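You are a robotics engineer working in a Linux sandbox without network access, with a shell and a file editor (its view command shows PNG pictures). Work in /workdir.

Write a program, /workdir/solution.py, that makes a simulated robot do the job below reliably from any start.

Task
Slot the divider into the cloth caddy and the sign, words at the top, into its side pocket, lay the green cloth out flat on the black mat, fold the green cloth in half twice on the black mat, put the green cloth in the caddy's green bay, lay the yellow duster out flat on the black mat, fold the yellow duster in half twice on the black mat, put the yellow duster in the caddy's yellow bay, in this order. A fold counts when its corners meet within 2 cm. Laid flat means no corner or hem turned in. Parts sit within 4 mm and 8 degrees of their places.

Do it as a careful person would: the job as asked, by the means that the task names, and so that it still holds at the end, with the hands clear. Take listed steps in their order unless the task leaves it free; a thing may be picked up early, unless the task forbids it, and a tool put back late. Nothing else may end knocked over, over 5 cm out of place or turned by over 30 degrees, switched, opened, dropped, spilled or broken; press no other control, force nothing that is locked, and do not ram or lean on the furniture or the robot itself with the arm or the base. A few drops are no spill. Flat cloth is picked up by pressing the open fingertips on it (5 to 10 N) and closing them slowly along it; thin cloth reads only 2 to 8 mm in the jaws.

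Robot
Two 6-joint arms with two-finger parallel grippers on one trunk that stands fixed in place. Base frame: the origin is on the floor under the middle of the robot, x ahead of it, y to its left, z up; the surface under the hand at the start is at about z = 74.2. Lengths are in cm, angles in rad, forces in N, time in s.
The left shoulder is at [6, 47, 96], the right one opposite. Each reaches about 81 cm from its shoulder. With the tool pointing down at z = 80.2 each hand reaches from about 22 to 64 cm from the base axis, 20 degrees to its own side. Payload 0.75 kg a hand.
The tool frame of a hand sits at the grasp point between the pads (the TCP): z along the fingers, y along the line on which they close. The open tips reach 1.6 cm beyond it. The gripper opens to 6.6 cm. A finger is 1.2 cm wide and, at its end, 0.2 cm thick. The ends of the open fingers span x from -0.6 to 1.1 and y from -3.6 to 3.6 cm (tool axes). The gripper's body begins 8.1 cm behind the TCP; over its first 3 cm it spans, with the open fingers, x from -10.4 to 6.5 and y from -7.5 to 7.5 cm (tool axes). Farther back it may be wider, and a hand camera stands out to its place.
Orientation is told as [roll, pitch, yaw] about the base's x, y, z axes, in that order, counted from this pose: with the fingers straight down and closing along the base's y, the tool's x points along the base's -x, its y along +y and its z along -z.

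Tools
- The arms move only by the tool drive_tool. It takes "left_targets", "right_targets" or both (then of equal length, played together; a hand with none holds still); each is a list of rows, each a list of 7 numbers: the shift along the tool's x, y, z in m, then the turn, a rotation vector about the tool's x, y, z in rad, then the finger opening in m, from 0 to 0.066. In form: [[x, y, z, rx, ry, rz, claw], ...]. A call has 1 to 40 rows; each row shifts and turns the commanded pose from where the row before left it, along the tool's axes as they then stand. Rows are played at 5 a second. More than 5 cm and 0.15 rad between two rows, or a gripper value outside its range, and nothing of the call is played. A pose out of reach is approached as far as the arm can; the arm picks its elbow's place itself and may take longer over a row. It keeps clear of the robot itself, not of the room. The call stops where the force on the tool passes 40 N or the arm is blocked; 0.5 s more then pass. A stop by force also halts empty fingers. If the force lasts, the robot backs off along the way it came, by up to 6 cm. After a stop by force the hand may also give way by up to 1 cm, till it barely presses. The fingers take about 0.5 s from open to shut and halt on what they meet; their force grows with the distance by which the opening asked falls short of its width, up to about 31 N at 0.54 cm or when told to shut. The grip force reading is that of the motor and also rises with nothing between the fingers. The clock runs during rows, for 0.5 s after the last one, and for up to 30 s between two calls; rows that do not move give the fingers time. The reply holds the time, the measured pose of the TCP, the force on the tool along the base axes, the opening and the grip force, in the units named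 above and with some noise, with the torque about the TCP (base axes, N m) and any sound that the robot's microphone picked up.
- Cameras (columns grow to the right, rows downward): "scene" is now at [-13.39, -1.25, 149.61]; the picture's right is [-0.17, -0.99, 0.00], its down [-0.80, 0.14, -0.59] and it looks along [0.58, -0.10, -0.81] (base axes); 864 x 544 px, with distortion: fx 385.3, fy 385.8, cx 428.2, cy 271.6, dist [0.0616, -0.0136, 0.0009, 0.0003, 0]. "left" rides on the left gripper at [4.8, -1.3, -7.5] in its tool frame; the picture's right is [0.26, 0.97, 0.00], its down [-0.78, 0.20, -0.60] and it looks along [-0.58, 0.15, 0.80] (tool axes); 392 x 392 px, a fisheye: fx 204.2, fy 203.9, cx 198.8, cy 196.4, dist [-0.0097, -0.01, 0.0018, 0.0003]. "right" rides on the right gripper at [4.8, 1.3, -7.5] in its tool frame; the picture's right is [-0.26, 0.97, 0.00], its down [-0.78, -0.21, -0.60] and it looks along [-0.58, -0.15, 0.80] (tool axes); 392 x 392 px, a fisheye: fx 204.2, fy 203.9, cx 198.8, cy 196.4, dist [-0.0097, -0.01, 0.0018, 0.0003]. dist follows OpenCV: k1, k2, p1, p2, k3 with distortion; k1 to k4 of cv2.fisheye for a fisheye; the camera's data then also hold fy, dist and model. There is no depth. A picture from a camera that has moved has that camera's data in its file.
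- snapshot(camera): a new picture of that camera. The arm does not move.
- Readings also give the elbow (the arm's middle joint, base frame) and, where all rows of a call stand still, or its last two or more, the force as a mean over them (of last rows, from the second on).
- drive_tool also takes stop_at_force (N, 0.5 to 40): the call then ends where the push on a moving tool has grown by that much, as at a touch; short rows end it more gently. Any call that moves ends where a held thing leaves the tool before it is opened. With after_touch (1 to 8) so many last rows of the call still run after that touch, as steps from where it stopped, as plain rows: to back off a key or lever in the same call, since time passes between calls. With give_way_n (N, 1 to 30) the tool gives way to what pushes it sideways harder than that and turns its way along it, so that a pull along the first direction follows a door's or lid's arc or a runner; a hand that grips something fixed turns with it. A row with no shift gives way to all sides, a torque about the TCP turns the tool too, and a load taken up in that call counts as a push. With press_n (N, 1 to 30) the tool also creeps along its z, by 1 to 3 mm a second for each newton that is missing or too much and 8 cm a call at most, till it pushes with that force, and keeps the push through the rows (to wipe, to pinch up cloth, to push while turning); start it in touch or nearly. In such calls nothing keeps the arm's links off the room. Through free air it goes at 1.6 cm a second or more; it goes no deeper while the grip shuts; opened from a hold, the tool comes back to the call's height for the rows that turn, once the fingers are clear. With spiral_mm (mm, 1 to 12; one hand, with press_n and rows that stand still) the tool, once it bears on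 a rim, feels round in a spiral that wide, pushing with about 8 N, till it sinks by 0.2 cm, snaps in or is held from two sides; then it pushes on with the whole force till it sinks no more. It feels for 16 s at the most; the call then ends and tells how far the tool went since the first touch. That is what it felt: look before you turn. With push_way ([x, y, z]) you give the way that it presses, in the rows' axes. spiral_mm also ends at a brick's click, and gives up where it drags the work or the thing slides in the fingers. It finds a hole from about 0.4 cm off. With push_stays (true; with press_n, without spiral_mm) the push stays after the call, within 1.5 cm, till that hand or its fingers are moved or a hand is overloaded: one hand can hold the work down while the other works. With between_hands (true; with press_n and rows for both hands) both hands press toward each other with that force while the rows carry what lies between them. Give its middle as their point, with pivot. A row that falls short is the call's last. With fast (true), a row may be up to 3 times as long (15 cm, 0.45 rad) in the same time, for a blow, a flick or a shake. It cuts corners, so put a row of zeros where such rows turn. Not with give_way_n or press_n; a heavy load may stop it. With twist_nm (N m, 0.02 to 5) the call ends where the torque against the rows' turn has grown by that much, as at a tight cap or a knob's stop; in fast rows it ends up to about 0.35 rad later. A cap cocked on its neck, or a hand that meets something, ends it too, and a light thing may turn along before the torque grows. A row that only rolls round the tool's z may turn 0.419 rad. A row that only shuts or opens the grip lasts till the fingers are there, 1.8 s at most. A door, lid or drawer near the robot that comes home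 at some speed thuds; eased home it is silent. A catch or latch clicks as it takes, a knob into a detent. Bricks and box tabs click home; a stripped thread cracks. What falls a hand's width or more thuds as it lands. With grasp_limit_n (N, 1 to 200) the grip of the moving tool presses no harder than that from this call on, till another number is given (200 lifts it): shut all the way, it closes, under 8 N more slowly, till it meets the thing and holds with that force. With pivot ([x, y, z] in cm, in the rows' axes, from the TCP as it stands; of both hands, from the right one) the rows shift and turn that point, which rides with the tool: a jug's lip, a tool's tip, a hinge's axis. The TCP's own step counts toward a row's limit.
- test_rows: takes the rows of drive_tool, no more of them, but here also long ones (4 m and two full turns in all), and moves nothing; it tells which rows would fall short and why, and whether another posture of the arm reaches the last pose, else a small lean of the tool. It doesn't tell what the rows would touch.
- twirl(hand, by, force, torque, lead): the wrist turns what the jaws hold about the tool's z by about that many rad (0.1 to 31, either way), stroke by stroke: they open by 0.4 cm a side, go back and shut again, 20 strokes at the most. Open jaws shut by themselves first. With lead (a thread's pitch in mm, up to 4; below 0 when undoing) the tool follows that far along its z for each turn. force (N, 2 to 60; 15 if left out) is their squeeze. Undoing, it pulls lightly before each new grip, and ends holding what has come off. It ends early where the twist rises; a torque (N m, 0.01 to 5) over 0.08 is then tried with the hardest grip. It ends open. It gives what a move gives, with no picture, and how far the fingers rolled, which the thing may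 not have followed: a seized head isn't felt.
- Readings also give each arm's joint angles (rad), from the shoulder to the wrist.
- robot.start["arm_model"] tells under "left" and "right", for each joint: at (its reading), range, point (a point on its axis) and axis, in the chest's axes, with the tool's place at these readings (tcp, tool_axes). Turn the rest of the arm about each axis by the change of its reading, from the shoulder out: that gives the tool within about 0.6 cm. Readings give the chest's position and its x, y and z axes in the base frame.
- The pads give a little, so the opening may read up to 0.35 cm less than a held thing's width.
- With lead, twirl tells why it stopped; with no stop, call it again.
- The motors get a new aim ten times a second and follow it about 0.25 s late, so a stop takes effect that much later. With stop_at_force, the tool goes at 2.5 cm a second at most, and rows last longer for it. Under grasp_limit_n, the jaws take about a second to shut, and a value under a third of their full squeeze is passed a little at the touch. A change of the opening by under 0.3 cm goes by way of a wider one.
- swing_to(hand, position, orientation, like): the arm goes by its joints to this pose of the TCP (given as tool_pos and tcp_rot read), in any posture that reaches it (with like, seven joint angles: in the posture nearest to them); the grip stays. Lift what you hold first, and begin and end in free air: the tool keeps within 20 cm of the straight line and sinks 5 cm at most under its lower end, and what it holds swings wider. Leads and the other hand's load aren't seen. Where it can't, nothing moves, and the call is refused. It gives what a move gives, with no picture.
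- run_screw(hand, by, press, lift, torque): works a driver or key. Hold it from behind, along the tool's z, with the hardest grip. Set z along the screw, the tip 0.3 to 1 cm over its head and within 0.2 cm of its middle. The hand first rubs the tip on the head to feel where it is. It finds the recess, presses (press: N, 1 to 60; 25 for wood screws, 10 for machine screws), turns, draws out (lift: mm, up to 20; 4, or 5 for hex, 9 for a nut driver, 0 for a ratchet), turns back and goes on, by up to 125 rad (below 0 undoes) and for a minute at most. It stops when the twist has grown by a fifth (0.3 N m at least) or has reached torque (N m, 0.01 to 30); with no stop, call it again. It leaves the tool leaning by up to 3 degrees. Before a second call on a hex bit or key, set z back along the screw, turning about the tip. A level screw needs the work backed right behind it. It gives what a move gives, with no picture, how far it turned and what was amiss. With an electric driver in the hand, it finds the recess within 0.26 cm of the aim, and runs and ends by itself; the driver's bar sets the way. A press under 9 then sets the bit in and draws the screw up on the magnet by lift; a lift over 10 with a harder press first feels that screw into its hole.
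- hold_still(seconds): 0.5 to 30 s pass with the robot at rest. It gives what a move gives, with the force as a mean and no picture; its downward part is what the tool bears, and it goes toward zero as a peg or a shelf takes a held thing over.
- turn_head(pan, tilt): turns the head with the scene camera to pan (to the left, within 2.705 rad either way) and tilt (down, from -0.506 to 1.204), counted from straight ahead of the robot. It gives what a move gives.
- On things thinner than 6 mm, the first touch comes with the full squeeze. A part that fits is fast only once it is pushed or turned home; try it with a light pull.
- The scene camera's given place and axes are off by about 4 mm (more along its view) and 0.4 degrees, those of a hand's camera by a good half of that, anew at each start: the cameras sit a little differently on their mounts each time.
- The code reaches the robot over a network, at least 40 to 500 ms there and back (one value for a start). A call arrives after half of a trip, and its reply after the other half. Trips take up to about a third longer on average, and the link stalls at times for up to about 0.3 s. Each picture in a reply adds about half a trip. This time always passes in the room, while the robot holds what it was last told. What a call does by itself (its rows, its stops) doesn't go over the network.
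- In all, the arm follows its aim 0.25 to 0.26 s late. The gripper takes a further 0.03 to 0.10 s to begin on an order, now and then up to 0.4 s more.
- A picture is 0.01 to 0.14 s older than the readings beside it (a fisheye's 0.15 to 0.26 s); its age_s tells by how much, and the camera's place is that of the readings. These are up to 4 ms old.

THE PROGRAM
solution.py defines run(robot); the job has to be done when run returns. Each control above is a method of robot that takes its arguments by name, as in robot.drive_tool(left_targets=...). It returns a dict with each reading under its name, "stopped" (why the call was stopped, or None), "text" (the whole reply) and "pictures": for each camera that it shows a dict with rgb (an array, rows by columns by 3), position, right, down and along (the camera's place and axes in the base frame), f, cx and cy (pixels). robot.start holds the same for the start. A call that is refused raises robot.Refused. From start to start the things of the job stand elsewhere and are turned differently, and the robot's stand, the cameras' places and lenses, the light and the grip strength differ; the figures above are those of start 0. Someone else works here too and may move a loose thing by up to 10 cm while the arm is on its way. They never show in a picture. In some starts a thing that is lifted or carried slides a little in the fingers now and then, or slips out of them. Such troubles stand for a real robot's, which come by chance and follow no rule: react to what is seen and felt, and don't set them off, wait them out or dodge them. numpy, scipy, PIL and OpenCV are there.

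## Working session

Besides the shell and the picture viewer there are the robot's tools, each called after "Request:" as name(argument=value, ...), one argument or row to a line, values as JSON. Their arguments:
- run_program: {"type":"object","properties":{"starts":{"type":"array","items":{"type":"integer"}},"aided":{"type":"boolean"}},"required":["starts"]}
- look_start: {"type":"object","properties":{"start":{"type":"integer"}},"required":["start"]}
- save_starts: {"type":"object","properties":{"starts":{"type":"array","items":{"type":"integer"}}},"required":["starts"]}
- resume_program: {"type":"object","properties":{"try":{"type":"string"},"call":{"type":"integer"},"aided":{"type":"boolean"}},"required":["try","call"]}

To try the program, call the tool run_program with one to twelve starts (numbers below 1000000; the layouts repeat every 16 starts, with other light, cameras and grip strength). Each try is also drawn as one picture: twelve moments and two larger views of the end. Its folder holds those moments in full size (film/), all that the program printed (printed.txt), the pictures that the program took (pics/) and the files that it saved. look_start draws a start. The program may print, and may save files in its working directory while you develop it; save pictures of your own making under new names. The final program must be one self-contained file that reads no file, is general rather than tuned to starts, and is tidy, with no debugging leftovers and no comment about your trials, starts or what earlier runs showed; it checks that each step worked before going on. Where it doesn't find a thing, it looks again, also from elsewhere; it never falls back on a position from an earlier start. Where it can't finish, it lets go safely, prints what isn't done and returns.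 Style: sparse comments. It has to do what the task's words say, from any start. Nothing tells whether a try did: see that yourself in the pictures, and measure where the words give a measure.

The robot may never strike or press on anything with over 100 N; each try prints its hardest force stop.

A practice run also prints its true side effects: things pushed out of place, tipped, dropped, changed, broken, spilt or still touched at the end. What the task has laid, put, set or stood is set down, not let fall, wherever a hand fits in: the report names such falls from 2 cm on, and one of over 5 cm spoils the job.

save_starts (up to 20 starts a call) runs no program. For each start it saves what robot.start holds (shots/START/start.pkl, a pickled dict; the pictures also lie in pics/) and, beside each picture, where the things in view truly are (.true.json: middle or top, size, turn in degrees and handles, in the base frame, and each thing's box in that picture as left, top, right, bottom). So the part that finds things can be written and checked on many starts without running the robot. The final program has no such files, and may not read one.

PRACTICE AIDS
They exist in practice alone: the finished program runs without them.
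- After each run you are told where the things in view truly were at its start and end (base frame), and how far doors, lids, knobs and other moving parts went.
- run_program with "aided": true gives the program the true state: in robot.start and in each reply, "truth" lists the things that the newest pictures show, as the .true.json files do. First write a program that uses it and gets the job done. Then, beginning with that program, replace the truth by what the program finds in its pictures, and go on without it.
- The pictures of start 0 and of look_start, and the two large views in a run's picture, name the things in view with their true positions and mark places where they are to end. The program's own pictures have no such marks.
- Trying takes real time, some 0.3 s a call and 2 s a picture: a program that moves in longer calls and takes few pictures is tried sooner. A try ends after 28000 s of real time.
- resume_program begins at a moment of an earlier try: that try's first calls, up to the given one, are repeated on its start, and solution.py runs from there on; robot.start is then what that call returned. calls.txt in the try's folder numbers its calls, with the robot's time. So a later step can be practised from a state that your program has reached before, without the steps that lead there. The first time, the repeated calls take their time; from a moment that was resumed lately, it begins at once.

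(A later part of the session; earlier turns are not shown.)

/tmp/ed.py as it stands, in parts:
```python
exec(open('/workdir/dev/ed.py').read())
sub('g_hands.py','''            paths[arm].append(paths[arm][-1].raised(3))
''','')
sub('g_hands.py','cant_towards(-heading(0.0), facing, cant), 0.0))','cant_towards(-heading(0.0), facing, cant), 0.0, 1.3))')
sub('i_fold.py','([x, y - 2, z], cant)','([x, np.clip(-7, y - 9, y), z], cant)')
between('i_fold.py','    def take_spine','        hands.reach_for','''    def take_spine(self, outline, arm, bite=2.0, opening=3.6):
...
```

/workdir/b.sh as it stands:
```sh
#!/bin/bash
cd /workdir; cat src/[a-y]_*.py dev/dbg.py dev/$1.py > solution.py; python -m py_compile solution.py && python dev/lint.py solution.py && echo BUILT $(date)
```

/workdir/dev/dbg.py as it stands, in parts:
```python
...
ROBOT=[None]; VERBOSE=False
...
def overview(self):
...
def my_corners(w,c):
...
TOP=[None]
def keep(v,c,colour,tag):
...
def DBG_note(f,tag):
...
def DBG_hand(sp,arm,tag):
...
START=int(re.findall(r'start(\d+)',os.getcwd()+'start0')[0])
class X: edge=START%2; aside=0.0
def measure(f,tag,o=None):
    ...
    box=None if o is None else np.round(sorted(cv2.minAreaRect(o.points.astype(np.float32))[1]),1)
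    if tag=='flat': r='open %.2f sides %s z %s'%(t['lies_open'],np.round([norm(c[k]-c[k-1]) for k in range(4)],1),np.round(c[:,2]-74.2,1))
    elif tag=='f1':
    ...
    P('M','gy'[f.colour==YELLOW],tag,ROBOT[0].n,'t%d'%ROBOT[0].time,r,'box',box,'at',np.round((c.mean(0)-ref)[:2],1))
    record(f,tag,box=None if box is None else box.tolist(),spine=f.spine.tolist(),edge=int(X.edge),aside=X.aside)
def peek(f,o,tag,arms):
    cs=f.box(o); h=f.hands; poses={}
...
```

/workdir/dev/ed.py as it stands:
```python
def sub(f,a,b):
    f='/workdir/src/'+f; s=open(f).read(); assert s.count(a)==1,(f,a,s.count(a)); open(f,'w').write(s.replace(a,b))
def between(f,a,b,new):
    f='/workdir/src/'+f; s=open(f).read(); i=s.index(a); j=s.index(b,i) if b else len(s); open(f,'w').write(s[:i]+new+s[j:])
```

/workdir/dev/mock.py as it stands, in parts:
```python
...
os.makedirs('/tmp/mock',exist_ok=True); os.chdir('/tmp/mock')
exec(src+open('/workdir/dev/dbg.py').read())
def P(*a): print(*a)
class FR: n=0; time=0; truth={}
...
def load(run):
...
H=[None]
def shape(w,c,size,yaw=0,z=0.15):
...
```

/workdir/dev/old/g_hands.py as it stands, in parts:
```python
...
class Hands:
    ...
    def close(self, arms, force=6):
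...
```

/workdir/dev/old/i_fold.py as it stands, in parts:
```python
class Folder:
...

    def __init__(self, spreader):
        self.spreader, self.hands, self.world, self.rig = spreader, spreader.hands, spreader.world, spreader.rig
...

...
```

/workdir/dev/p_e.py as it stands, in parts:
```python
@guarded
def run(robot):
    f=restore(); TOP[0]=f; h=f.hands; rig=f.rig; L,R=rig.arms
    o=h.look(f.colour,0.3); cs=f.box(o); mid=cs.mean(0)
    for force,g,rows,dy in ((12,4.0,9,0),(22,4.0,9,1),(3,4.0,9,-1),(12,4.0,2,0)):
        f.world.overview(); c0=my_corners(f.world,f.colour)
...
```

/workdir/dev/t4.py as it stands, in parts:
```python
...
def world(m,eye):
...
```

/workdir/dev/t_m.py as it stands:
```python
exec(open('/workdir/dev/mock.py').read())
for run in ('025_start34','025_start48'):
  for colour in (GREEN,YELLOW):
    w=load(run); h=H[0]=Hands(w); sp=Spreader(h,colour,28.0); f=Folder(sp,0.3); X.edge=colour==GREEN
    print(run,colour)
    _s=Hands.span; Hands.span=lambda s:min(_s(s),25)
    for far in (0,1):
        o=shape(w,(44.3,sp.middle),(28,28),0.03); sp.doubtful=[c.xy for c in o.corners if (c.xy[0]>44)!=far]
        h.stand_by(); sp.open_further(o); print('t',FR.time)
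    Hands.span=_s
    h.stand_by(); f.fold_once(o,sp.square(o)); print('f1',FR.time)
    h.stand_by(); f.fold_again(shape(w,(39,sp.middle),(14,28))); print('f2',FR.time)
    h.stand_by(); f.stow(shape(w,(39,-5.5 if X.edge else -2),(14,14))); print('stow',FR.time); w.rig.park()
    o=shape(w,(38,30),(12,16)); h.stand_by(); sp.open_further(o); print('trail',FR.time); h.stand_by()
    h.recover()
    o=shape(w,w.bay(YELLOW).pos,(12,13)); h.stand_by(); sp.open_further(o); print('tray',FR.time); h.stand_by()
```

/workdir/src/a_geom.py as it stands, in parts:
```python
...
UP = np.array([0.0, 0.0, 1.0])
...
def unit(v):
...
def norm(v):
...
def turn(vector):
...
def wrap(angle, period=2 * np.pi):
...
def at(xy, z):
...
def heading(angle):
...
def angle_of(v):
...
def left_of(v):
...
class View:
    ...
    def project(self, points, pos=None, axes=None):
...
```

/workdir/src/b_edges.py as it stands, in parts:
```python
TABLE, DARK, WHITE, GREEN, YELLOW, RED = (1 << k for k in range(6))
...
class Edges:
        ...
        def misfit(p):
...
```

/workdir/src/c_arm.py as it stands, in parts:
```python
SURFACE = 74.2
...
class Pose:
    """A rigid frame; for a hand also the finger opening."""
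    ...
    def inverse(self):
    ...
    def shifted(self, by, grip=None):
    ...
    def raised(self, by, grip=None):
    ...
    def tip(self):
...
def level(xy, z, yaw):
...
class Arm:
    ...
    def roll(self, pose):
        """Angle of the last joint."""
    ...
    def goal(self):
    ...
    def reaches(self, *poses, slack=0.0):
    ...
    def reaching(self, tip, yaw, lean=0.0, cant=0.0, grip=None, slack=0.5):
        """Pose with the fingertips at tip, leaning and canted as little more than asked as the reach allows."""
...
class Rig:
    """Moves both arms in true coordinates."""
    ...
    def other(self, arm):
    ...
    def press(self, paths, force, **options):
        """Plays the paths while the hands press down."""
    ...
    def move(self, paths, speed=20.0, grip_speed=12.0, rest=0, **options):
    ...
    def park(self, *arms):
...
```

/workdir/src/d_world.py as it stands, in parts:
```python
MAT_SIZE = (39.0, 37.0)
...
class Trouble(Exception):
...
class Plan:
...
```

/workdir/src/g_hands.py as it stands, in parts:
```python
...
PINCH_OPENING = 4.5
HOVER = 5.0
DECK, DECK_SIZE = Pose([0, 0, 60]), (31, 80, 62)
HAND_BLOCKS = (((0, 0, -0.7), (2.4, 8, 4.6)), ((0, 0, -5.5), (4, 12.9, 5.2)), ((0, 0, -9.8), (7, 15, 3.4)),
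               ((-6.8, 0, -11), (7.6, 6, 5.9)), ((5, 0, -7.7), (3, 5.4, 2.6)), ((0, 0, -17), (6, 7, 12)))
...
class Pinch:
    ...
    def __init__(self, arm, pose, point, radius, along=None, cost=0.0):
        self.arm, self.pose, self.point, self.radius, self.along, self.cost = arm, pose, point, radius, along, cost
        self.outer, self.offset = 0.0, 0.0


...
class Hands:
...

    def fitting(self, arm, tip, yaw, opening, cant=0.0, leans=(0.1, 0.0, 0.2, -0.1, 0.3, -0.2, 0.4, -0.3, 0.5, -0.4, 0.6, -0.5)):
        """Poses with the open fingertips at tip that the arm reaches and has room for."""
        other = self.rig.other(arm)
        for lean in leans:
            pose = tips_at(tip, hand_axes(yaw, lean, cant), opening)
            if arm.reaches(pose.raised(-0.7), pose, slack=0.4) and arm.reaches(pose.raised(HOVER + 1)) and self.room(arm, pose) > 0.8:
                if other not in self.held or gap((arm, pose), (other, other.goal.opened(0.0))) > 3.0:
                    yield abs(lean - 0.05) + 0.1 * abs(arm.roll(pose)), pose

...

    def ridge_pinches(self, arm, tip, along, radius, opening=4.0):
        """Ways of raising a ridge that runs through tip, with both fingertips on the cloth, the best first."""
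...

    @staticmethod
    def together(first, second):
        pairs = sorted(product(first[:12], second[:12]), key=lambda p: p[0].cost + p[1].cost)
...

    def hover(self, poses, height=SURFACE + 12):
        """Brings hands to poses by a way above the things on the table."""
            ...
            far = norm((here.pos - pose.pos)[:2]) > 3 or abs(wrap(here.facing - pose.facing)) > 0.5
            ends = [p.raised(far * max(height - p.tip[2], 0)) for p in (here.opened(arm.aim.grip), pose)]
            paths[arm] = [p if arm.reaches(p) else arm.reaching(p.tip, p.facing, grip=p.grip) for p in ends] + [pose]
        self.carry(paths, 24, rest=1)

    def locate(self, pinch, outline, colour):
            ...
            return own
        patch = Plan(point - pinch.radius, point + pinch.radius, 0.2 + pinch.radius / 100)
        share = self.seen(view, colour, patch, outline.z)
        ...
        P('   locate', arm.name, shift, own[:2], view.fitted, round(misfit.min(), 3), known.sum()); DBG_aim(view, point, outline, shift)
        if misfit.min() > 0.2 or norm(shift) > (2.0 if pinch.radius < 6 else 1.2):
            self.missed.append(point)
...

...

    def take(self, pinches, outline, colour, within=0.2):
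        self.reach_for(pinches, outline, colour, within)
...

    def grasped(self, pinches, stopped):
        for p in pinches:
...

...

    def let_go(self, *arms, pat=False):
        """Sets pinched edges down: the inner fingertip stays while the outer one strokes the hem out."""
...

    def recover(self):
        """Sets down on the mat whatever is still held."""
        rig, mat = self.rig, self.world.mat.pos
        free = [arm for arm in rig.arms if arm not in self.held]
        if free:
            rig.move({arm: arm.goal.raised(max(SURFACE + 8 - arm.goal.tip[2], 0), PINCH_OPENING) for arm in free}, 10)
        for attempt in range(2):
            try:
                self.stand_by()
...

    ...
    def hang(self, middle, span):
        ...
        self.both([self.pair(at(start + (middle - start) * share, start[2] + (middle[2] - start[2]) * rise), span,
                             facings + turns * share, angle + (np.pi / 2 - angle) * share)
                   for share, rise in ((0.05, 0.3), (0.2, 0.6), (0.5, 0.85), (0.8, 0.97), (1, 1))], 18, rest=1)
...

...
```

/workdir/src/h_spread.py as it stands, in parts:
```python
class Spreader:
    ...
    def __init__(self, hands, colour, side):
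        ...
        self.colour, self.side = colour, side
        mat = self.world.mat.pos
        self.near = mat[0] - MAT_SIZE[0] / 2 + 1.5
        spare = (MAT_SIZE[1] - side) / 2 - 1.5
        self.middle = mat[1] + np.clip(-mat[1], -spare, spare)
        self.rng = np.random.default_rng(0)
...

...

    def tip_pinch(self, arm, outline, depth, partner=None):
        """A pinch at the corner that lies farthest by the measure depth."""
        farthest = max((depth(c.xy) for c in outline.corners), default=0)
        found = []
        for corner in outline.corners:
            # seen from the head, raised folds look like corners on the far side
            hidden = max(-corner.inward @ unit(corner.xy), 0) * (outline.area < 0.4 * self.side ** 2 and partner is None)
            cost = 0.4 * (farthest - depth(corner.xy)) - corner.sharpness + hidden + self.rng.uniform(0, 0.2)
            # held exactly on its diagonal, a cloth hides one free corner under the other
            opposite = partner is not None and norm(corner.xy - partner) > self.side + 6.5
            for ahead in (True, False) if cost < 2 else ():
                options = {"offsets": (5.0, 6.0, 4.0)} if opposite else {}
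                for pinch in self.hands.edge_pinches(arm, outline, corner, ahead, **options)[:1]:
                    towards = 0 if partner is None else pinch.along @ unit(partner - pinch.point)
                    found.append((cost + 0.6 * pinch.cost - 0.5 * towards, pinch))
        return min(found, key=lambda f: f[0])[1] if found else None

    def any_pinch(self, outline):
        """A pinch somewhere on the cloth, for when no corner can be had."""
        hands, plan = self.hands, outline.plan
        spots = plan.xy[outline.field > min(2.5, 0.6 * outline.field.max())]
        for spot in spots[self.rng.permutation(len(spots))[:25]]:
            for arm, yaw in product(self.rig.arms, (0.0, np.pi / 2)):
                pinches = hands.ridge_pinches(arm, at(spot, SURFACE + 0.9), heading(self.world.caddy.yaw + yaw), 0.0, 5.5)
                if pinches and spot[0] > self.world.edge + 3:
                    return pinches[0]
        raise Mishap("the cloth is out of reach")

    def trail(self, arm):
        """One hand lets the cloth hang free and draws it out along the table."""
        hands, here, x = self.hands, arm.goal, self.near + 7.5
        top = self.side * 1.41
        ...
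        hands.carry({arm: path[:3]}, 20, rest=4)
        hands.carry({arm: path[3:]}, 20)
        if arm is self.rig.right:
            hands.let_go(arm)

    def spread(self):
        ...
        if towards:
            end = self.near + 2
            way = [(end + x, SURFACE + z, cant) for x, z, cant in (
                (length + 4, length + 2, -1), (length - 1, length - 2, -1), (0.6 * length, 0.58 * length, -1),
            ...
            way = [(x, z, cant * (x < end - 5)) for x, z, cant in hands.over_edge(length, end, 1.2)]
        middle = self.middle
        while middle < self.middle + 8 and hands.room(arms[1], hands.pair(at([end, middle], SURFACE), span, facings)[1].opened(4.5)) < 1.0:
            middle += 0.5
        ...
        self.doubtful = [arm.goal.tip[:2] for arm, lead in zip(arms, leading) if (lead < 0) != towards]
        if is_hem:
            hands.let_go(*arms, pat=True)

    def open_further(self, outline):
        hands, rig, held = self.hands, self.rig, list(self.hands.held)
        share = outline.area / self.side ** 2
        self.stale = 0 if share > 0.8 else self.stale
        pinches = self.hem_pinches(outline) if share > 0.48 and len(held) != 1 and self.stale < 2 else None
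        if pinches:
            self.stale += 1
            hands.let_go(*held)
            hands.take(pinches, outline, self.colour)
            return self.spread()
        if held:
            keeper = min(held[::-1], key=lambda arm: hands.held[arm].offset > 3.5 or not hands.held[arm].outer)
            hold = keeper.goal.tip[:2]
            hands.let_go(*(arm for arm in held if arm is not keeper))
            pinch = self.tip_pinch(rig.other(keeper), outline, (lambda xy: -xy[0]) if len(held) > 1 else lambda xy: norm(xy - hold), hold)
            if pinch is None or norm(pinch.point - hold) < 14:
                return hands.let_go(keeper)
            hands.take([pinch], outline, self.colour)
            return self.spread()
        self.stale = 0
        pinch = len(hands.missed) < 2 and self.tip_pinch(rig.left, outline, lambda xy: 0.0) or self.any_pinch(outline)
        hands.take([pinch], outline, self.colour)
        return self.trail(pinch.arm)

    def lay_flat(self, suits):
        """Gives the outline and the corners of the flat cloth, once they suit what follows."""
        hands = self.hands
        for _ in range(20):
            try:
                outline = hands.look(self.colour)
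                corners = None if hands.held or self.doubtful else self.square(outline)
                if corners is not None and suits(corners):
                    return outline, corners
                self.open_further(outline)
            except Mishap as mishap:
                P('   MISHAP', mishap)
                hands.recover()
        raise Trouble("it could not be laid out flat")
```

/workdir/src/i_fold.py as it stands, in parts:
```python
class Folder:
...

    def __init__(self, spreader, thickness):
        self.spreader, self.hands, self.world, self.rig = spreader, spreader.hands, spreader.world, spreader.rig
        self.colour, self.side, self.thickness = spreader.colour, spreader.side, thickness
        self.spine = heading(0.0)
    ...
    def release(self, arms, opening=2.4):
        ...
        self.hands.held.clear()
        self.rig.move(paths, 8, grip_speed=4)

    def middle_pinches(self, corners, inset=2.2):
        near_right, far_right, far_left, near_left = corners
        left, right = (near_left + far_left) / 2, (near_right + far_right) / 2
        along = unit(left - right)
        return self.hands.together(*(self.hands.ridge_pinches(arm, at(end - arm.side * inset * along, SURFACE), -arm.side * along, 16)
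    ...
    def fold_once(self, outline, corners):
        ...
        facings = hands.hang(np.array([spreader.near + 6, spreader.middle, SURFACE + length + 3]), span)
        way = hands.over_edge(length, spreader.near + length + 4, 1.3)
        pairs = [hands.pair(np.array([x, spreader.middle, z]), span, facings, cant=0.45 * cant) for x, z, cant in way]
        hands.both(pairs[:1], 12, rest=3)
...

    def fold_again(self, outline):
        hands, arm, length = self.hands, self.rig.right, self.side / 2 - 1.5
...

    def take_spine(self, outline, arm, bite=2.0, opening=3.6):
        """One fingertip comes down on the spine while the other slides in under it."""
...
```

```bash
cd /workdir; cat > /tmp/e1.py <<'E'
exec(open('/workdir/dev/ed.py').read())
g='g_hands.py'
sub(g,"self.outer, self.offset = 0.0, 0.0","self.outer, self.offset, self.bite = 0.0, 0.0, BITE")
sub(g,"def fitting(self, arm, tip, yaw, opening, cant=0.0, leans=(0.1, 0.0, 0.2, -0.1, 0.3, -0.2, 0.4, -0.3, 0.5, -0.4, 0.6, -0.5)):",
      "def fitting(self, arm, tip, yaw, opening, cant=0.0, leans=LEANS):")
sub(g,"HOVER = 5.0\n","HOVER = 5.0\nLEANS = (0.1, 0.0, 0.2, -0.1, 0.3, -0.2, 0.4, -0.3, 0.5, -0.4, 0.6, -0.5)\n")
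sub(g,"""        other = self.rig.other(arm)
        for lean in leans:
""","""        other, fingers = self.rig.other(arm), tip + np.outer(np.linspace(-0.5, 0.5, 7) * opening, at(left_of(heading(yaw)), 0.0))
        if self.world.caddy_gap(fingers) < 0.8:
            return
        for lean in leans:
""")
between(g,"    def ridge_pinches","    def hover",'''    def ridge_pinches(self, arm, tip, along, radius, opening=4.0, leans=LEANS, flips=(0, np.pi)):
        """Ways of raising a ridge that runs through tip, with both fingertips on the cloth, the best first."""
        found = [Pinch(arm, pose, tip[:2], radius, along, cost + 0.1 * flip) for flip in flips
                 for cost, pose in islice(self.fitting(arm, tip, angle_of(along) + flip, opening, leans=leans), 5)]
        return sorted(found, key=lambda p: p.cost)

    @staticmethod
    def together(first, second, least=3.5):
        pairs = sorted(product(first[:12], second[:12]), key=lambda p: p[0].cost + p[1].cost)
        return next((list(pair) for pair in pairs if gap(*((p.arm, p.pose) for p in pair)) > least), None)

''')
sub(g,"""        patch = Plan(point - pinch.radius""","""        other = self.rig.other(arm)
        body = other.pose @ other.body(other.width)
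        body = body[(body - view.pos) @ view.axes[:, 2] > 1]
        if len(body) > 2:
            cv2.fillConvexPoly(view.classes, cv2.convexHull(view.project(body).astype(np.int32)), 0)
        patch = Plan(point - pinch.radius""")
sub(g,"if misfit.min() > 0.2 or norm(shift) > (2.0 if pinch.radius < 6 else 1.2):","if misfit.min() > 0.2 or norm(shift) > (2.6 if pinch.radius < 6 and misfit.min() < 0.12 else 1.8):")
between(g,"    def take(self","    def grasped",'''    def rub(self, arms, openings, force, shifts=None):
        """Presses the fingertips down while they open or close."""
        rows = {}
        for arm in arms:
            aim, way = arm.aim, np.zeros(3) if shifts is None else shifts[arm]
            # the slight sway keeps the rows at their pace
            rows[arm] = [aim.shifted(aim.axes[:, 0] * 0.012 * (k % 2) + way * (grip - openings[0]), grip) for k, grip in enumerate(openings)]
        return self.rig.press(rows, force)

    def nip(self, pinches, force, rows=9):
        opening = pinches[0].pose.grip
        return self.rub([p.arm for p in pinches], np.r_[[opening] * int(2 + force // 4), np.linspace(opening, 0, rows + 1)[1:], 0, 0], force)

    def take(self, pinches, outline, colour, within=0.2, force=6.5):
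        self.reach_for(pinches, outline, colour, within)
        self.grasped(pinches, self.nip(pinches, force))

''')
between(g,"    def let_go","    def recover",'''    def insist(self, paths, speed, **options):
        """A motion that is taken up again after a stop."""
        for _ in range(3):
            if not self.rig.move(paths, speed, **options):
                break

    def let_go(self, *arms):
        """Sets pinched edges down: the inner fingertip stays while the outer one strokes the hem out."""
        if not arms:
            return
        self.rig.move({arm: arm.goal.raised(SURFACE + 0.1 + 0.3 * arm.width - arm.goal.tip[2]) for arm in arms}, 8, stop_at_force=18)
        paths = {}
        for arm in arms:
            here, pinch = arm.goal, self.held.pop(arm)
            opening = pinch.bite + 0.8
            opened = here.shifted((unit(at(here.axes[:, 1], 0.0)) * pinch.outer + UP * abs(here.axes[2, 1])) * opening / 2, opening)
            paths[arm] = [opened, opened.raised(2.5), opened.raised(5.0, 6.0)]
        self.insist(paths, 10, grip_speed=4.5)

    def stroke(self, pinches, outline, colour):
        """Smooths corners: the inner fingertip holds the cloth while the outer one slides out over the corner."""
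        arms = [p.arm for p in pinches]
        self.reach_for(pinches, outline, colour, 0.3)
        self.rub(arms, np.r_[0.6, 0.6, np.linspace(0.6, 6.2, 9), 6.2], X.iron, {p.arm: at(p.along, 0.0) / 2 for p in pinches})
        self.insist({arm: arm.goal.raised(4.0) for arm in arms}, 10)

''')
sub(g,"angle + (np.pi / 2 - angle) * share)","angle + wrap(np.pi / 2 - angle) * share)")
sub(g,"""        rig, mat = self.rig, self.world.mat.pos
        free = [arm for arm in rig.arms if arm not in self.held]
        if free:
            rig.move({arm: arm.goal.raised(max(SURFACE + 8 - arm.goal.tip[2], 0), PINCH_OPENING) for arm in free}, 10)
        for attempt in range(2):
""","""        mat = self.world.mat.pos
        self.lift_free()
        for attempt in range(2):
""")
sub(g,"    def recover(self):",'''    def lift_free(self):
        paths = {arm: [arm.goal.raised(0.5, max(arm.aim.grip, 3.0)), arm.goal.raised(max(SURFACE + 8 - arm.goal.tip[2], 0.5), PINCH_OPENING)]
                 for arm in self.rig.arms if arm not in self.held}
        if paths:
            self.insist(paths, 10)

    def recover(self):''')

h='h_spread.py'
between(h,"    def __init__","    @staticmethod\n    def bulge",'''    def __init__(self, hands, colour, side, thickness):
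        self.hands, self.world, self.rig = hands, hands.world, hands.rig
        self.colour, self.side, self.thickness = colour, side, thickness
        mat = self.world.mat.pos
        self.near = mat[0] - MAT_SIZE[0] / 2 + 2.0
        self.middle = mat[1] + np.clip(-mat[1], -1.5, 1.5)
        self.rng = np.random.default_rng(0)
        self.doubtful, self.stale, self.crosswise, self.open_corner = [], 0, False, None

    def square(self, outline, tolerance):
        """The four corners, anticlockwise from the near right one, if the cloth is spread out on the mat."""
        box = cv2.boxPoints(cv2.minAreaRect(outline.points.astype(np.float32)))
        box = np.array(sorted(box, key=lambda p: angle_of(p - outline.centre)), float)
        sides = np.linalg.norm(box - np.roll(box, 1, 0), axis=1)
        short = -outline.inside(box)
        P('   square', round(outline.area / self.side ** 2, 3), sides[:2], short, self.world.on_mat(outline))
        flat = outline.area > (1 - 0.035 * tolerance) * self.side ** 2 and np.abs(sides - self.side).max() < tolerance and short.max() < tolerance
        return box if flat and self.world.on_mat(outline) else None

''')
between(h,"    def tip_pinch","    def any_pinch",'''    def tip_pinch(self, arm, outline, depth, partner=None):
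        """A pinch at the corner that lies farthest by the measure depth."""
        farthest = max((depth(c.xy) for c in outline.corners), default=0)
        found = []
        for corner in outline.corners:
            # seen from the head, raised folds look like corners on the far side
            hidden = max(-corner.inward @ unit(corner.xy), 0) * (outline.area < 0.4 * self.side ** 2 and partner is None)
            cost = 0.4 * (farthest - depth(corner.xy)) - corner.sharpness + hidden + self.rng.uniform(0, 0.2)
            # held exactly on its diagonal, a cloth hides one free corner under the other
            opposite = partner is not None and norm(corner.xy - partner) > self.side + 6.5
            for ahead in (True, False) if cost < 2 else ():
                options = {"offsets": (5.0, 6.0, 4.0)} if opposite else {}
                for pinch in self.hands.edge_pinches(arm, outline, corner, ahead, **options)[:1]:
                    towards = 0 if partner is None else pinch.along @ unit(partner - pinch.point)
                    found.append((cost + 0.6 * pinch.cost - 0.5 * towards, pinch))
        return min(found, key=lambda f: f[0])[1] if found else None

    def take_one_layer(self, pinches, outline):
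        """Where an edge pinch has caught several layers, a light one farther in takes only the top one."""
        hands, again = self.hands, []
        hands.take(pinches, outline, self.colour)
        for p in pinches:
            pose = p.pose.shifted(-2.2 * p.outer * unit(at(p.pose.axes[:, 1], 0.0)) + at(p.along, 0.0) * 1.5)
            if p.arm.width > 0.18 + 1.3 * self.thickness and p.arm.reaches(pose) and hands.room(p.arm, pose) > 0.8:
                again.append(Pinch(p.arm, pose, p.point, 0.0, p.along))
                again[-1].outer, again[-1].offset, again[-1].bite = p.outer, p.offset + 1.5, 5.7
        if again:
            hands.let_go(*(p.arm for p in again))
            hands.take(again, outline, self.colour, 0.3, 4.0)

''')
sub(h,"""        hands.carry({arm: path[3:]}, 20)
""","""        hands.carry({arm: path[3:]}, 20)
        self.crosswise = False
""")
sub(h,"""        middle = self.middle
        while middle < self.middle + 8""","""        middle = self.middle - is_hem * (hands.held[arms[0]].offset - hands.held[arms[1]].offset) / 2
        while middle < self.middle + 8""")
sub(h,"end = self.near + 2\n","end = self.near + 1.5\n")
sub(h,"""        if is_hem:
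            hands.let_go(*arms, pat=True)
""","""        self.crosswise = not is_hem
        if is_hem:
            hands.let_go(*arms)

    def smooth(self, outline, corners):
        hands = self.hands
        for right, left in (corners[[0, 3]], corners[[1, 2]]):
            options = []
            for arm, corner in zip(self.rig.arms, (left, right)):
                outward = unit(corner - corners.mean(0))
                options.append(hands.ridge_pinches(arm, at(corner - 4.9 * outward, SURFACE), left_of(outward), 0.0, 0.6))
                options[-1] = [p for p in options[-1] if hands.room(arm, p.pose.shifted(at(2.8 * outward, 0.0), 6.2)) > 0.5
                               and arm.reaches(p.pose.shifted(at(2.8 * outward, 0.0)))]
                for p in options[-1]:
                    p.along = outward
            pinches = hands.together(*options) or [found[0] for found in options if found][:1]
            P('   smooth', [len(found) for found in options], len(pinches))
            if pinches:
                hands.stroke(pinches, outline, self.colour)
""")
between(h,"    def open_further",None,'''    def open_further(self, outline):
        hands, rig, held = self.hands, self.rig, list(self.hands.held)
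        share, hint, self.open_corner = outline.area / self.side ** 2, self.open_corner, None
        self.stale = 0 if share > 0.8 else self.stale
        pinches = self.hem_pinches(outline) if share > 0.48 and len(held) != 1 and self.stale < 2 else None
        if pinches:
            self.stale += 1
            hands.let_go(*held)
            self.take_one_layer(pinches, outline)
            return self.spread()
        if held:
            keeper = min(held[::-1], key=lambda arm: hands.held[arm].offset > 3.5 or not hands.held[arm].outer)
            hold = keeper.goal.tip[:2]
            hands.let_go(*(arm for arm in held if arm is not keeper))
            pinch = self.tip_pinch(rig.other(keeper), outline, (lambda xy: -xy[0]) if self.crosswise else lambda xy: norm(xy - hold), hold)
            if pinch is None or norm(pinch.point - hold) < 14 or len(hands.missed) > 1:
                return hands.let_go(keeper)
            self.take_one_layer([pinch], outline) if self.crosswise else hands.take([pinch], outline, self.colour)
            return self.spread()
        self.stale = 0
        pinch = len(hands.missed) < 3 and self.tip_pinch(rig.left, outline, lambda xy: 0.0 if hint is None else -norm(xy - hint))
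        if pinch and (hint is not None or share > 0.4):
            self.take_one_layer([pinch], outline)
        else:
            pinch = pinch or self.any_pinch(outline)
            hands.take([pinch], outline, self.colour)
        return self.trail(pinch.arm)

    def carry_on(self):
        """After a mishap: a corner that is still held is kept for the next step."""
        hands = self.hands
        try:
            hands.lift_free()
            if len(hands.held) == 1:
                arm, = hands.held
                if arm.goal.tip[2] > SURFACE + 5:
                    hands.stand_by()
                    self.trail(arm)
                return
        except Mishap:
            pass
        hands.recover()

    def lay_flat(self, suits, looks=20):
        """Gives the outline and the corners of the flat cloth, once they suit what follows."""
        hands, smoothed = self.hands, False
        for tries in range(looks):
            try:
                outline = hands.look(self.colour)
                corners = None if hands.held else self.square(outline, 1.5 if smoothed else 2.2)
                if corners is None or not suits(corners):
                    smoothed = False
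                    self.open_further(outline)
                elif smoothed:
                    return outline, corners
                else:
                    measure(TOP[0], 'flat0', outline); P('M   doubtful', self.doubtful)
                    self.smooth(outline, corners)
                    smoothed = True
            except Mishap as mishap:
                P('M   mishap', ROBOT[0].n, str(mishap)[:60])
                self.carry_on()
        raise Trouble("it could not be laid out flat")
''')

f='i_fold.py'
sub(f,"""    def __init__(self, spreader, thickness):""","""    def __init__(self, spreader):""")
sub(f,"spreader.colour, spreader.side, thickness","spreader.colour, spreader.side, spreader.thickness")
sub(f,"        self.rig.move(paths, 8, grip_speed=4)\n","        self.hands.insist(paths, 8, grip_speed=4)\n")
sub(f,"""        left, right = (near_left + far_left) / 2, (near_right + far_right) / 2
""","""        # the half that ends on top comes out a little longer
        share = 0.5 - 0.7 * self.thickness / self.side
        left, right = near_left + share * (far_left - near_left), near_right + share * (far_right - near_right)
""")
sub(f,"way = hands.over_edge(length, spreader.near + length + 4, 1.3)\n        pairs = [hands.pair(np.array([x, spreader.middle, z]), span, facings, cant=0.45 * cant) for x, z, cant in way]",
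"""way = hands.over_edge(length, spreader.near + length + 0.8, 1.3)
        mat = self.world.mat.pos[1]
        middle = mat + (1.5 if mat > 1 else -1.5)
        pairs = [hands.pair(np.array([x, middle, z]), span, facings, cant=0.45 * cant) for x, z, cant in way]""")
between(f,"    def fold_again","    def take_spine",'''    def cross_pinches(self, outline):
        """Two ridges across the halved cloth, so close together that the near hand leans over the far one's camera."""
        hands, corners = self.hands, self.box(outline)
        along = unit(left_of(corners[3] - corners[2] + corners[0] - corners[1]))
        along *= np.sign(along[0])
        hem, spine = corners[2:].mean(0), corners[:2].mean(0)
        centre, half = (hem + spine) / 2, abs((spine - hem) @ along) / 2
        found = []
        for arm in self.rig.arms:
            near = hands.ridge_pinches(arm, at(centre - (half - 2.0) * along, SURFACE + self.thickness), along, 16, 4.0, (0.45, 0.55, 0.63), [0])
            far = hands.ridge_pinches(self.rig.other(arm), at(centre + (half - 2.3) * along, SURFACE + self.thickness), along, 16, 4.0,
                                      (0.07, 0.0, -0.08, -0.16, -0.24), [0])
            found += [pair for pair in [hands.together(near, far, 2.7)] if pair]
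        if not found:
            raise Mishap("the cloth is out of reach")
        return min(found, key=lambda pair: pair[0].cost)

    def fold_again(self, outline):
        hands, length = self.hands, self.side / 2 - 1.5
        near, far = pinches = self.cross_pinches(outline)
        hands.reach_for(pinches, outline, self.colour, 0.1)
        stopped = hands.nip(pinches, X.force, X.rows)
        P('M   nip2', X.force, X.rows, [p.arm.width for p in pinches], near.arm.name, [np.round(p.pose.axes[0, 2], 2) for p in pinches], stopped)
        hands.grasped(pinches, stopped)
        DBG_note(self, 'nip2')
        start = level((near.pose.tip + far.pose.tip) / 2, near.pose.tip[2], angle_of(near.along))
        holds, yaw = {p.arm: start.inverse() @ p.pose for p in pinches}, -near.arm.side * np.pi / 2

        def carried(frames):
            return {arm: [(frame @ hold).opened(0.0) for frame in frames] for arm, hold in holds.items()}

        way = hands.over_edge(length, self.spreader.near + length + 1.0, 1.3 + 2 * self.thickness)
        for cant, y in product((0.45, 0.35, 0.25, 0.15, 0.0), (-4, -2, 0, 2, 4)):
            frames = [Pose([x, y, z], turn([0, share * (cant if x > 35 else 0.45), 0]) @ turn(UP * yaw)) for x, z, share in way]
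            if all(arm.reaches(*path[-2:], slack=0.3) and hands.room(arm, path[-1]) > 1 for arm, path in carried(frames).items()):
                break
        P('   bar', cant, y)
        lifted = start.raised(length + 3 - self.thickness)
        turned = level((start.pos + frames[0].pos) / 2, lifted.pos[2], 0.7 * yaw)
        hands.carry(carried([lifted, turned, frames[0]]), 12, rest=3)
        DBG_note(self, 'hang2')
        hands.carry(carried(frames[1:]), 10, rest=1)
        DBG_note(self, 'laid2')
        self.release(self.rig.arms)
        self.spine = heading(0.0)

''')
E
python /tmp/e1.py && python - <<'E'
s=open('/workdir/dev/dbg.py').read()
s=s.replace("class X: edge=START%2; aside=0.0","class X: force,rows=((20,9),(14,3),(24,6))[START//2%3]; iron=(7,12)[START//6%2]")
s=s.replace("if tag=='flat': r=","if tag[:4]=='flat': r=").replace(",edge=int(X.edge),aside=X.aside","")
i=s.index("def peek(")
s=s[:i]+'''def peek(f,o,tag):
    h=f.hands; a=h.rig.right; yaw=0.9
    xy=o.centre if o is not None else f.world.bay(f.colour).pos[:2]
    h.hover({a:a.reaching(at(xy-5*heading(yaw),SURFACE+9),yaw,-0.1,0,6.6)})
    DBG_hand(f,a,'peek'+tag)
def cloth(h,colour,f=None,stage=0,attempts=2,looks=9):
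    if f is None: f=Folder(Spreader(h,colour,28.0,0.3 if colour==GREEN else 0.15))
    sp=f.spreader; TOP[0]=f
    for attempt in range(attempts):
        try:
            if stage<1:
                o,c=sp.lay_flat(f.middle_pinches,looks); measure(f,'flat',o)
                f.fold_once(o,c)
            if stage<2:
                o=h.look(colour,0.15+f.thickness); measure(f,'f1',o)
                f.fold_again(o)
            o=h.look(colour,0.15+2*f.thickness); measure(f,'f2',o); peek(f,o,'f2')
            f.stow(o)
            peek(f,None,'stow'); h.rig.park(); DBG_note(f,'end'); measure(f,'stow'); f.world.overview(); keep(f.world.last,my_corners(f.world,colour),colour,'endlook'); return True
        except Mishap as m:
            P('M MISHAP',ROBOT[0].n,m); h.recover(); stage=0
'''
open('/workdir/dev/dbg.py','w').write(s)
open('/workdir/dev/p_h.py','w').write('''@guarded
def run(robot):
    rig=Rig(robot); w=World(rig); rig.park(); w.survey(); w.calibrate(); f=Fitter(w); f.place(f.divider); f.place(f.sign)
    cloth(Hands(w),(GREEN,YELLOW)[START%2],attempts=1)
''')
open('/workdir/dev/t_m.py','w').write('''exec(open('/workdir/dev/mock.py').read())
for run in ('025_start34','025_start48','025_start40'):
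  for colour in (GREEN,YELLOW):
    w=load(run); h=H[0]=Hands(w); sp=Spreader(h,colour,28.0,0.3); f=Folder(sp); my=w.mat.pos[1]
    print(run,colour,w.mat.pos)
    _s=Hands.span; Hands.span=lambda s:min(_s(s),25)
    for far in (0,1):
        o=shape(w,(44.3,sp.middle),(28,28),0.03); sp.doubtful=[c.xy for c in o.corners if (c.xy[0]>44)!=far]
        h.stand_by(); sp.open_further(o); print('t',FR.time)
    Hands.span=_s
    h.stand_by(); sp.smooth(o,sp.square(o,2)); print('smooth',FR.time)
    h.stand_by(); f.fold_once(o,sp.square(o,2)); print('f1',FR.time)
    h.stand_by(); f.fold_again(shape(w,(38,my+(1.5 if my>1 else -1.5)),(14.6,28),0.04*(colour==GREEN)-0.02)); print('f2',FR.time)
    h.stand_by(); f.stow(shape(w,(38,2 if my>1 else -4),(15,14.5))); print('stow',FR.time); w.rig.park()
    if colour==GREEN: continue
    o=shape(w,(38,30),(12,16)); h.stand_by(); sp.open_further(o); print('trail',FR.time); h.stand_by()
    h.recover()
    o=shape(w,w.bay(YELLOW).pos,(12,13)); h.stand_by(); sp.open_further(o); print('tray',FR.time); h.stand_by()
''')
E
python dev/t_m.py 2>&1 | grep -v "pinched\|span\|  hem" | cut -c1-200
```

```text
025_start34 8 [47.42  3.94 74.2 ]
   spread 24.4 hem True leading [-1. -1.] middle 2.440499980947996
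t 24.200000000000003
   spread 24.4 hem True leading [1. 1.] middle 2.440499980947996
   BAD 9 {'right slack': 0.3} [array([58.97, 14.64, 79.6 ]), array([58.97, -9.76, 79.77])] ['insist', 'let_go', 'spread']
t 49.4
   BAD 12 {'left slack': 0.1} [array([36.42, 36.  , 93.2 ]), array([ 36.42, -36.  ,  93.2 ])] ['carry', 'hover', 'stand_by']
   square 1.014 [28.19 28.23] [0.06 0.36 0.1  0.1 ] True
   smooth [10, 8] 2
   smooth [5, 0] 1
smooth 72.7
   square 1.014 [28.19 28.23] [0.06 0.36 0.1  0.1 ] True
f1 96.89999999999998
   BAD 17 {'gap': -0.6} [array([32.75,  5.28, 79.5 ]), array([42.95,  5.46, 79.5 ])] ['carry', 'hover', 'reach_for']
M   nip2 20 9 [0.4, 0.4] right [0.59, 0.07] None
   bar 0.25 4
f2 122.39999999999996
   room [12.5, 10.6, 7.1, 5.1, 1.2, 0.8]
stow 148.69999999999996
025_start34 16 [47.42  3.94 74.2 ]
   spread 24.4 hem True leading [-1. -1.] middle 2.440499980947996
t 175.39999999999998
   spread 24.4 hem True leading [1. 1.] middle 2.440499980947996
   BAD 9 {'right slack': 0.3} [array([58.97, 14.64, 79.6 ]), array([58.97, -9.76, 79.77])] ['insist', 'let_go', 'spread']
t 200.6
   BAD 12 {'left slack': 0.1} [array([36.42, 36.  , 93.2 ]), array([ 36.42, -36.  ,  93.2 ])] ['carry', 'hover', 'stand_by']
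   square 1.014 [28.19 28.23] [0.06 0.36 0.1  0.1 ] True
   smooth [10, 8] 2
   smooth [5, 0] 1
smooth 223.9
   square 1.014 [28.19 28.23] [0.06 0.36 0.1  0.1 ] True
f1 248.10000000000002
   BAD 18 {'gap': -0.9} [array([32.75,  5.47, 79.5 ]), array([42.95,  5.29, 79.5 ])] ['carry', 'hover', 'reach_for']
M   nip2 20 9 [0.4, 0.4] right [0.59, 0.07] None
   bar 0.25 4
   BAD 24 {'gap': 0.3} [array([21. , -1.1, 89.7]), array([21. ,  9.1, 89.7])] ['carry', 'fold_again', '<module>']
f2 273.80000000000007
   room [11.0, 10.5, 7.1, 5.1, 1.2, 0.8]
stow 299.90000000000015
trail 323.2000000000001
tray 356.0000000000001
025_start48 8 [48.32 -5.3  74.2 ]
   spread 24.4 hem True leading [-1. -1.] middle -3.801262538896906
t 383.1000000000001
   spread 24.4 hem True leading [1. 1.] middle -3.801262538896906
   BAD 9 {'right slack': 0.2} [array([59.87,  8.4 , 79.94]), array([ 59.87, -16.  ,  79.42])] ['insist', 'let_go', 'spread']
t 409.3000000000001
   BAD 12 {'left slack': 0.1} [array([37.32, 36.  , 93.2 ]), array([ 37.32, -36.  ,  93.2 ])] ['carry', 'hover', 'stand_by']
   square 1.019 [28.21 28.39] [0.04 0.35 0.01 0.34] True
   smooth [10, 10] 2
   smooth [4, 5] 2
   BAD 12 {'right slack': 0.1} [array([56.57,  9.32, 73.79]), array([ 57.52, -15.93,  73.8 ])] ['rub', 'stroke', 'smooth']
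smooth 433.0000000000002
   square 1.019 [28.21 28.39] [0.04 0.35 0.01 0.34] True
f1 456.0000000000003
   BAD 16 {'gap': -0.4} [array([32.75, -6.97, 79.5 ]), array([42.95, -6.79, 79.5 ])] ['carry', 'hover', 'reach_for']
M   nip2 20 9 [0.4, 0.4] left [0.59, 0.07] None
   bar 0.25 -4
   BAD 24 {'gap': 0.0} [array([21.25,  1.1 , 89.7 ]), array([21.25, -9.1 , 89.7 ])] ['carry', 'fold_again', '<module>']
f2 481.50000000000034
   room [12.5, 10.6, 7.1, 5.1, 1.2, 0.8]
stow 507.8000000000004
025_start48 16 [48.32 -5.3  74.2 ]
   spread 24.4 hem True leading [-1. -1.] middle -3.801262538896906
t 534.7000000000004
   spread 24.4 hem True leading [1. 1.] middle -3.801262538896906
   BAD 9 {'right slack': 0.2} [array([59.87,  8.4 , 79.94]), array([ 59.87, -16.  ,  79.42])] ['insist', 'let_go', 'spread']
t 560.9000000000004
   BAD 12 {'left slack': 0.1} [array([37.32, 36.  , 93.2 ]), array([ 37.32, -36.  ,  93.2 ])] ['carry', 'hover', 'stand_by']
   square 1.019 [28.21 28.39] [0.04 0.35 0.01 0.34] True
   smooth [10, 10] 2
   smooth [4, 5] 2
   BAD 12 {'right slack': 0.1} [array([56.57,  9.32, 73.79]), array([ 57.52, -15.93,  73.8 ])] ['rub', 'stroke', 'smooth']
smooth 584.6000000000005
   square 1.019 [28.21 28.39] [0.04 0.35 0.01 0.34] True
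f1 607.6000000000005
   BAD 16 {'gap': -0.3} [array([32.75, -6.78, 79.5 ]), array([42.95, -6.96, 79.5 ])] ['carry', 'hover', 'reach_for']
M   nip2 20 9 [0.4, 0.4] left [0.59, 0.07] None
   bar 0.25 -4
   BAD 24 {'gap': 0.1} [array([21.25,  1.1 , 89.7 ]), array([21.25, -9.1 , 89.7 ])] ['carry', 'fold_again', '<module>']
f2 633.1000000000005
   room [10.5, 10.5, 7.1, 5.1, 1.2, 0.8]
stow 659.4000000000005
trail 683.7000000000006
tray 717.3000000000005
025_start40 8 [46.97 -0.59 74.2 ]
   spread 24.4 hem True leading [-1. -1.] middle 0.0
t 741.9000000000004
   spread 24.4 hem True leading [1. 1.] middle 0.0
   BAD 9 {'left slack': 0.1, 'right slack': 0.1} [array([58.51, 12.2 , 79.76]), array([ 58.52, -12.2 ,  79.59])] ['insist', 'let_go', 'spread']
t 766.9000000000004
   square 1.019 [28.21 28.39] [0.04 0.35 0.01 0.34] True
   smooth [10, 10] 2
   smooth [5, 4] 2
smooth 790.4000000000005
   square 1.019 [28.21 28.39] [0.04 0.35 0.01 0.34] True
f1 813.2000000000005
   BAD 18 {'gap': -0.9} [array([32.75, -2.22, 79.5 ]), array([42.95, -2.04, 79.5 ])] ['carry', 'hover', 'reach_for']
M   nip2 20 9 [0.4, 0.4] left [0.59, 0.07] None
   bar 0.35 -4
   BAD 25 {'gap': 0.2} [array([20.75,  1.1 , 89.7 ]), array([20.75, -9.1 , 89.7 ])] ['carry', 'fold_again', '<module>']
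   BAD 8 {'right slack': 0.1} [array([42.94,  3.46, 82.54]), array([43.21, -8.82, 83.26])] ['insist', 'release', 'fold_again']
f2 839.3000000000005
   room [12.5, 10.6, 7.1, 5.1, 1.2, 0.8]
stow 865.6000000000006
025_start40 16 [46.97 -0.59 74.2 ]
   spread 24.4 hem True leading [-1. -1.] middle 0.0
t 890.6000000000006
   spread 24.4 hem True leading [1. 1.] middle 0.0
   BAD 9 {'left slack': 0.1, 'right slack': 0.1} [array([58.51, 12.2 , 79.76]), array([ 58.52, -12.2 ,  79.59])] ['insist', 'let_go', 'spread']
t 915.6000000000006
   square 1.019 [28.21 28.39] [0.04 0.35 0.01 0.34] True
   smooth [10, 10] 2
   smooth [5, 4] 2
smooth 939.1000000000007
   square 1.019 [28.21 28.39] [0.04 0.35 0.01 0.34] True
f1 961.9000000000007
   BAD 18 {'gap': -0.7} [array([32.75, -2.03, 79.5 ]), array([42.95, -2.21, 79.5 ])] ['carry', 'hover', 'reach_for']
M   nip2 20 9 [0.4, 0.4] left [0.59, 0.07] None
   bar 0.35 -4
   BAD 25 {'gap': 0.3} [array([20.75,  1.1 , 89.7 ]), array([20.75, -9.1 , 89.7 ])] ['carry', 'fold_again', '<module>']
   BAD 8 {'right slack': 0.1} [array([42.94,  3.46, 82.54]), array([43.21, -8.82, 83.26])] ['insist', 'release', 'fold_again']
f2 988.0000000000007
   room [10.4, 10.4, 7.1, 5.1, 1.2, 0.8]
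stow 1014.3000000000008
trail 1038.6000000000006
   BAD 12 {'left slack': 0.3} [array([35.97, 36.  , 93.2 ])] ['carry', 'hover', 'stand_by']
tray 1071.6000000000006
```

```bash
cd /workdir; cat > /tmp/e2.py <<'E'
exec(open('/workdir/dev/ed.py').read())
g='g_hands.py'; h='h_spread.py'; f='i_fold.py'
between(g,"            ends = [p.raised(far","        self.carry(paths, 24",'''            away = here.raised(far * max(height - here.tip[2], 0), arm.aim.grip)
            above = (pose.raised(far * max(z - pose.tip[2], 0)) for z in height - np.arange(8))
            paths[arm] = [away if arm.reaches(away) else arm.reaching(away.tip, away.facing, grip=away.grip),
                          next(filter(arm.reaches, above), pose), pose]
''')
between(h,"    def smooth","    def open_further",'''    def strokes(self, arm, corner, centre):
        """Ways of stroking out over a corner, the best first."""
        for skew in (0.0, 0.3, -0.3, 0.55, -0.55):
            outward = heading(angle_of(corner - centre) + skew)
            start = corner + 1.9 * unit(centre - corner) - 3.0 * outward
            found = []
            for p in self.hands.ridge_pinches(arm, at(start, SURFACE), left_of(outward), 0.0, 0.6):
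                end, p.along = p.pose.shifted(at(2.8 * outward, 0.0), 6.2), outward
                if self.hands.room(arm, end) > 0.5 and arm.reaches(end):
                    found.append(p)
            if found:
                break
        return found

    def smooth(self, outline, corners):
        for pair in (corners[[3, 0]], corners[[2, 1]]):
            options = [self.strokes(arm, corner, corners.mean(0)) for arm, corner in zip(self.rig.arms, pair)]
            pinches = self.hands.together(*options) or [found[0] for found in options if found][:1]
            P('   smooth', [len(found) for found in options], len(pinches))
            if pinches:
                self.hands.stroke(pinches, outline, self.colour)

''')
sub(f,"""        turned = level((start.pos + frames[0].pos) / 2, lifted.pos[2], 0.7 * yaw)
        hands.carry(carried([lifted, turned, frames[0]]), 12, rest=3)
""","""        turning = [level(start.pos + share ** 2 * (frames[0].pos - start.pos), lifted.pos[2], start.yaw + share * (yaw - start.yaw))
                   for share in (0.2, 0.4, 0.6, 0.8)]
        hands.carry(carried([lifted, *turning, frames[0]]), 12, rest=3)
""")
E
python /tmp/e2.py; python dev/t_m.py 2>&1 | grep -v "pinched\|span\|  hem\|square\|^t \|spread\|slack': 0.[0-3]}" | cut -c1-200; ./b.sh p_h
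```

```text
025_start34 8 [47.42  3.94 74.2 ]
   smooth [10, 8] 2
   smooth [5, 3] 2
smooth 73.3
f1 96.29999999999998
   BAD 17 {'gap': -0.6} [array([32.75,  5.28, 79.5 ]), array([42.95,  5.46, 79.5 ])] ['carry', 'hover', 'reach_for']
M   nip2 20 9 [0.4, 0.4] right [0.59, 0.07] None
   bar 0.25 4
f2 122.19999999999997
   room [12.5, 10.6, 7.1, 5.1, 1.2, 0.8]
stow 148.49999999999997
025_start34 16 [47.42  3.94 74.2 ]
   smooth [10, 8] 2
   smooth [5, 3] 2
smooth 224.3
f1 247.30000000000004
   BAD 18 {'gap': -0.9} [array([32.75,  5.47, 79.5 ]), array([42.95,  5.29, 79.5 ])] ['carry', 'hover', 'reach_for']
M   nip2 20 9 [0.4, 0.4] right [0.59, 0.07] None
   bar 0.25 4
f2 273.40000000000003
   room [11.0, 10.5, 7.1, 5.1, 1.2, 0.8]
stow 299.5000000000001
trail 322.80000000000007
tray 355.6000000000001
025_start48 8 [48.32 -5.3  74.2 ]
   smooth [10, 10] 2
   smooth [4, 5] 2
smooth 432.6000000000002
f1 455.60000000000025
   BAD 16 {'gap': -0.4} [array([32.75, -6.97, 79.5 ]), array([42.95, -6.79, 79.5 ])] ['carry', 'hover', 'reach_for']
M   nip2 20 9 [0.4, 0.4] left [0.59, 0.07] None
   bar 0.25 -4
f2 481.5000000000003
   room [12.5, 10.6, 7.1, 5.1, 1.2, 0.8]
stow 507.80000000000035
025_start48 16 [48.32 -5.3  74.2 ]
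   smooth [10, 10] 2
   smooth [4, 5] 2
smooth 584.6000000000005
f1 607.6000000000005
   BAD 16 {'gap': -0.3} [array([32.75, -6.78, 79.5 ]), array([42.95, -6.96, 79.5 ])] ['carry', 'hover', 'reach_for']
M   nip2 20 9 [0.4, 0.4] left [0.59, 0.07] None
   bar 0.25 -4
f2 633.5000000000006
   room [10.5, 10.5, 7.1, 5.1, 1.2, 0.8]
stow 659.8000000000006
trail 684.1000000000007
tray 717.7000000000006
025_start40 8 [46.97 -0.59 74.2 ]
   smooth [10, 10] 2
   smooth [5, 4] 2
smooth 790.8000000000006
f1 813.6000000000006
   BAD 18 {'gap': -0.9} [array([32.75, -2.22, 79.5 ]), array([42.95, -2.04, 79.5 ])] ['carry', 'hover', 'reach_for']
M   nip2 20 9 [0.4, 0.4] left [0.59, 0.07] None
   bar 0.35 -4
f2 839.9000000000007
   room [12.5, 10.6, 7.1, 5.1, 1.2, 0.8]
stow 866.2000000000007
025_start40 16 [46.97 -0.59 74.2 ]
   smooth [10, 10] 2
   smooth [5, 4] 2
smooth 939.7000000000008
f1 962.5000000000008
   BAD 18 {'gap': -0.7} [array([32.75, -2.03, 79.5 ]), array([42.95, -2.21, 79.5 ])] ['carry', 'hover', 'reach_for']
M   nip2 20 9 [0.4, 0.4] left [0.59, 0.07] None
   bar 0.35 -4
f2 988.8000000000009
   room [10.4, 10.4, 7.1, 5.1, 1.2, 0.8]
stow 1015.1000000000009
trail 1039.4000000000008
tray 1072.4000000000008
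BUILT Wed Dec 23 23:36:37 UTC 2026
```

```bash
cd /workdir; python - <<'E'
exec(open('/workdir/dev/ed.py').read())
sub('i_fold.py',"""        hands.reach_for(pinches, outline, self.colour, 0.1)
""","""        hands.hover({near.arm: near.pose.shifted(at(-2.9 * near.along, HOVER)), far.arm: far.pose.raised(HOVER)})
        hands.reach_for(pinches, outline, self.colour, 0.1)
""")
E
python dev/t_m.py 2>&1 | grep "BAD\|Error" | grep -v "slack': 0.[0-3]}" | cut -c1-200; ./b.sh p_h
```

```text
BUILT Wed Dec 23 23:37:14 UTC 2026
```

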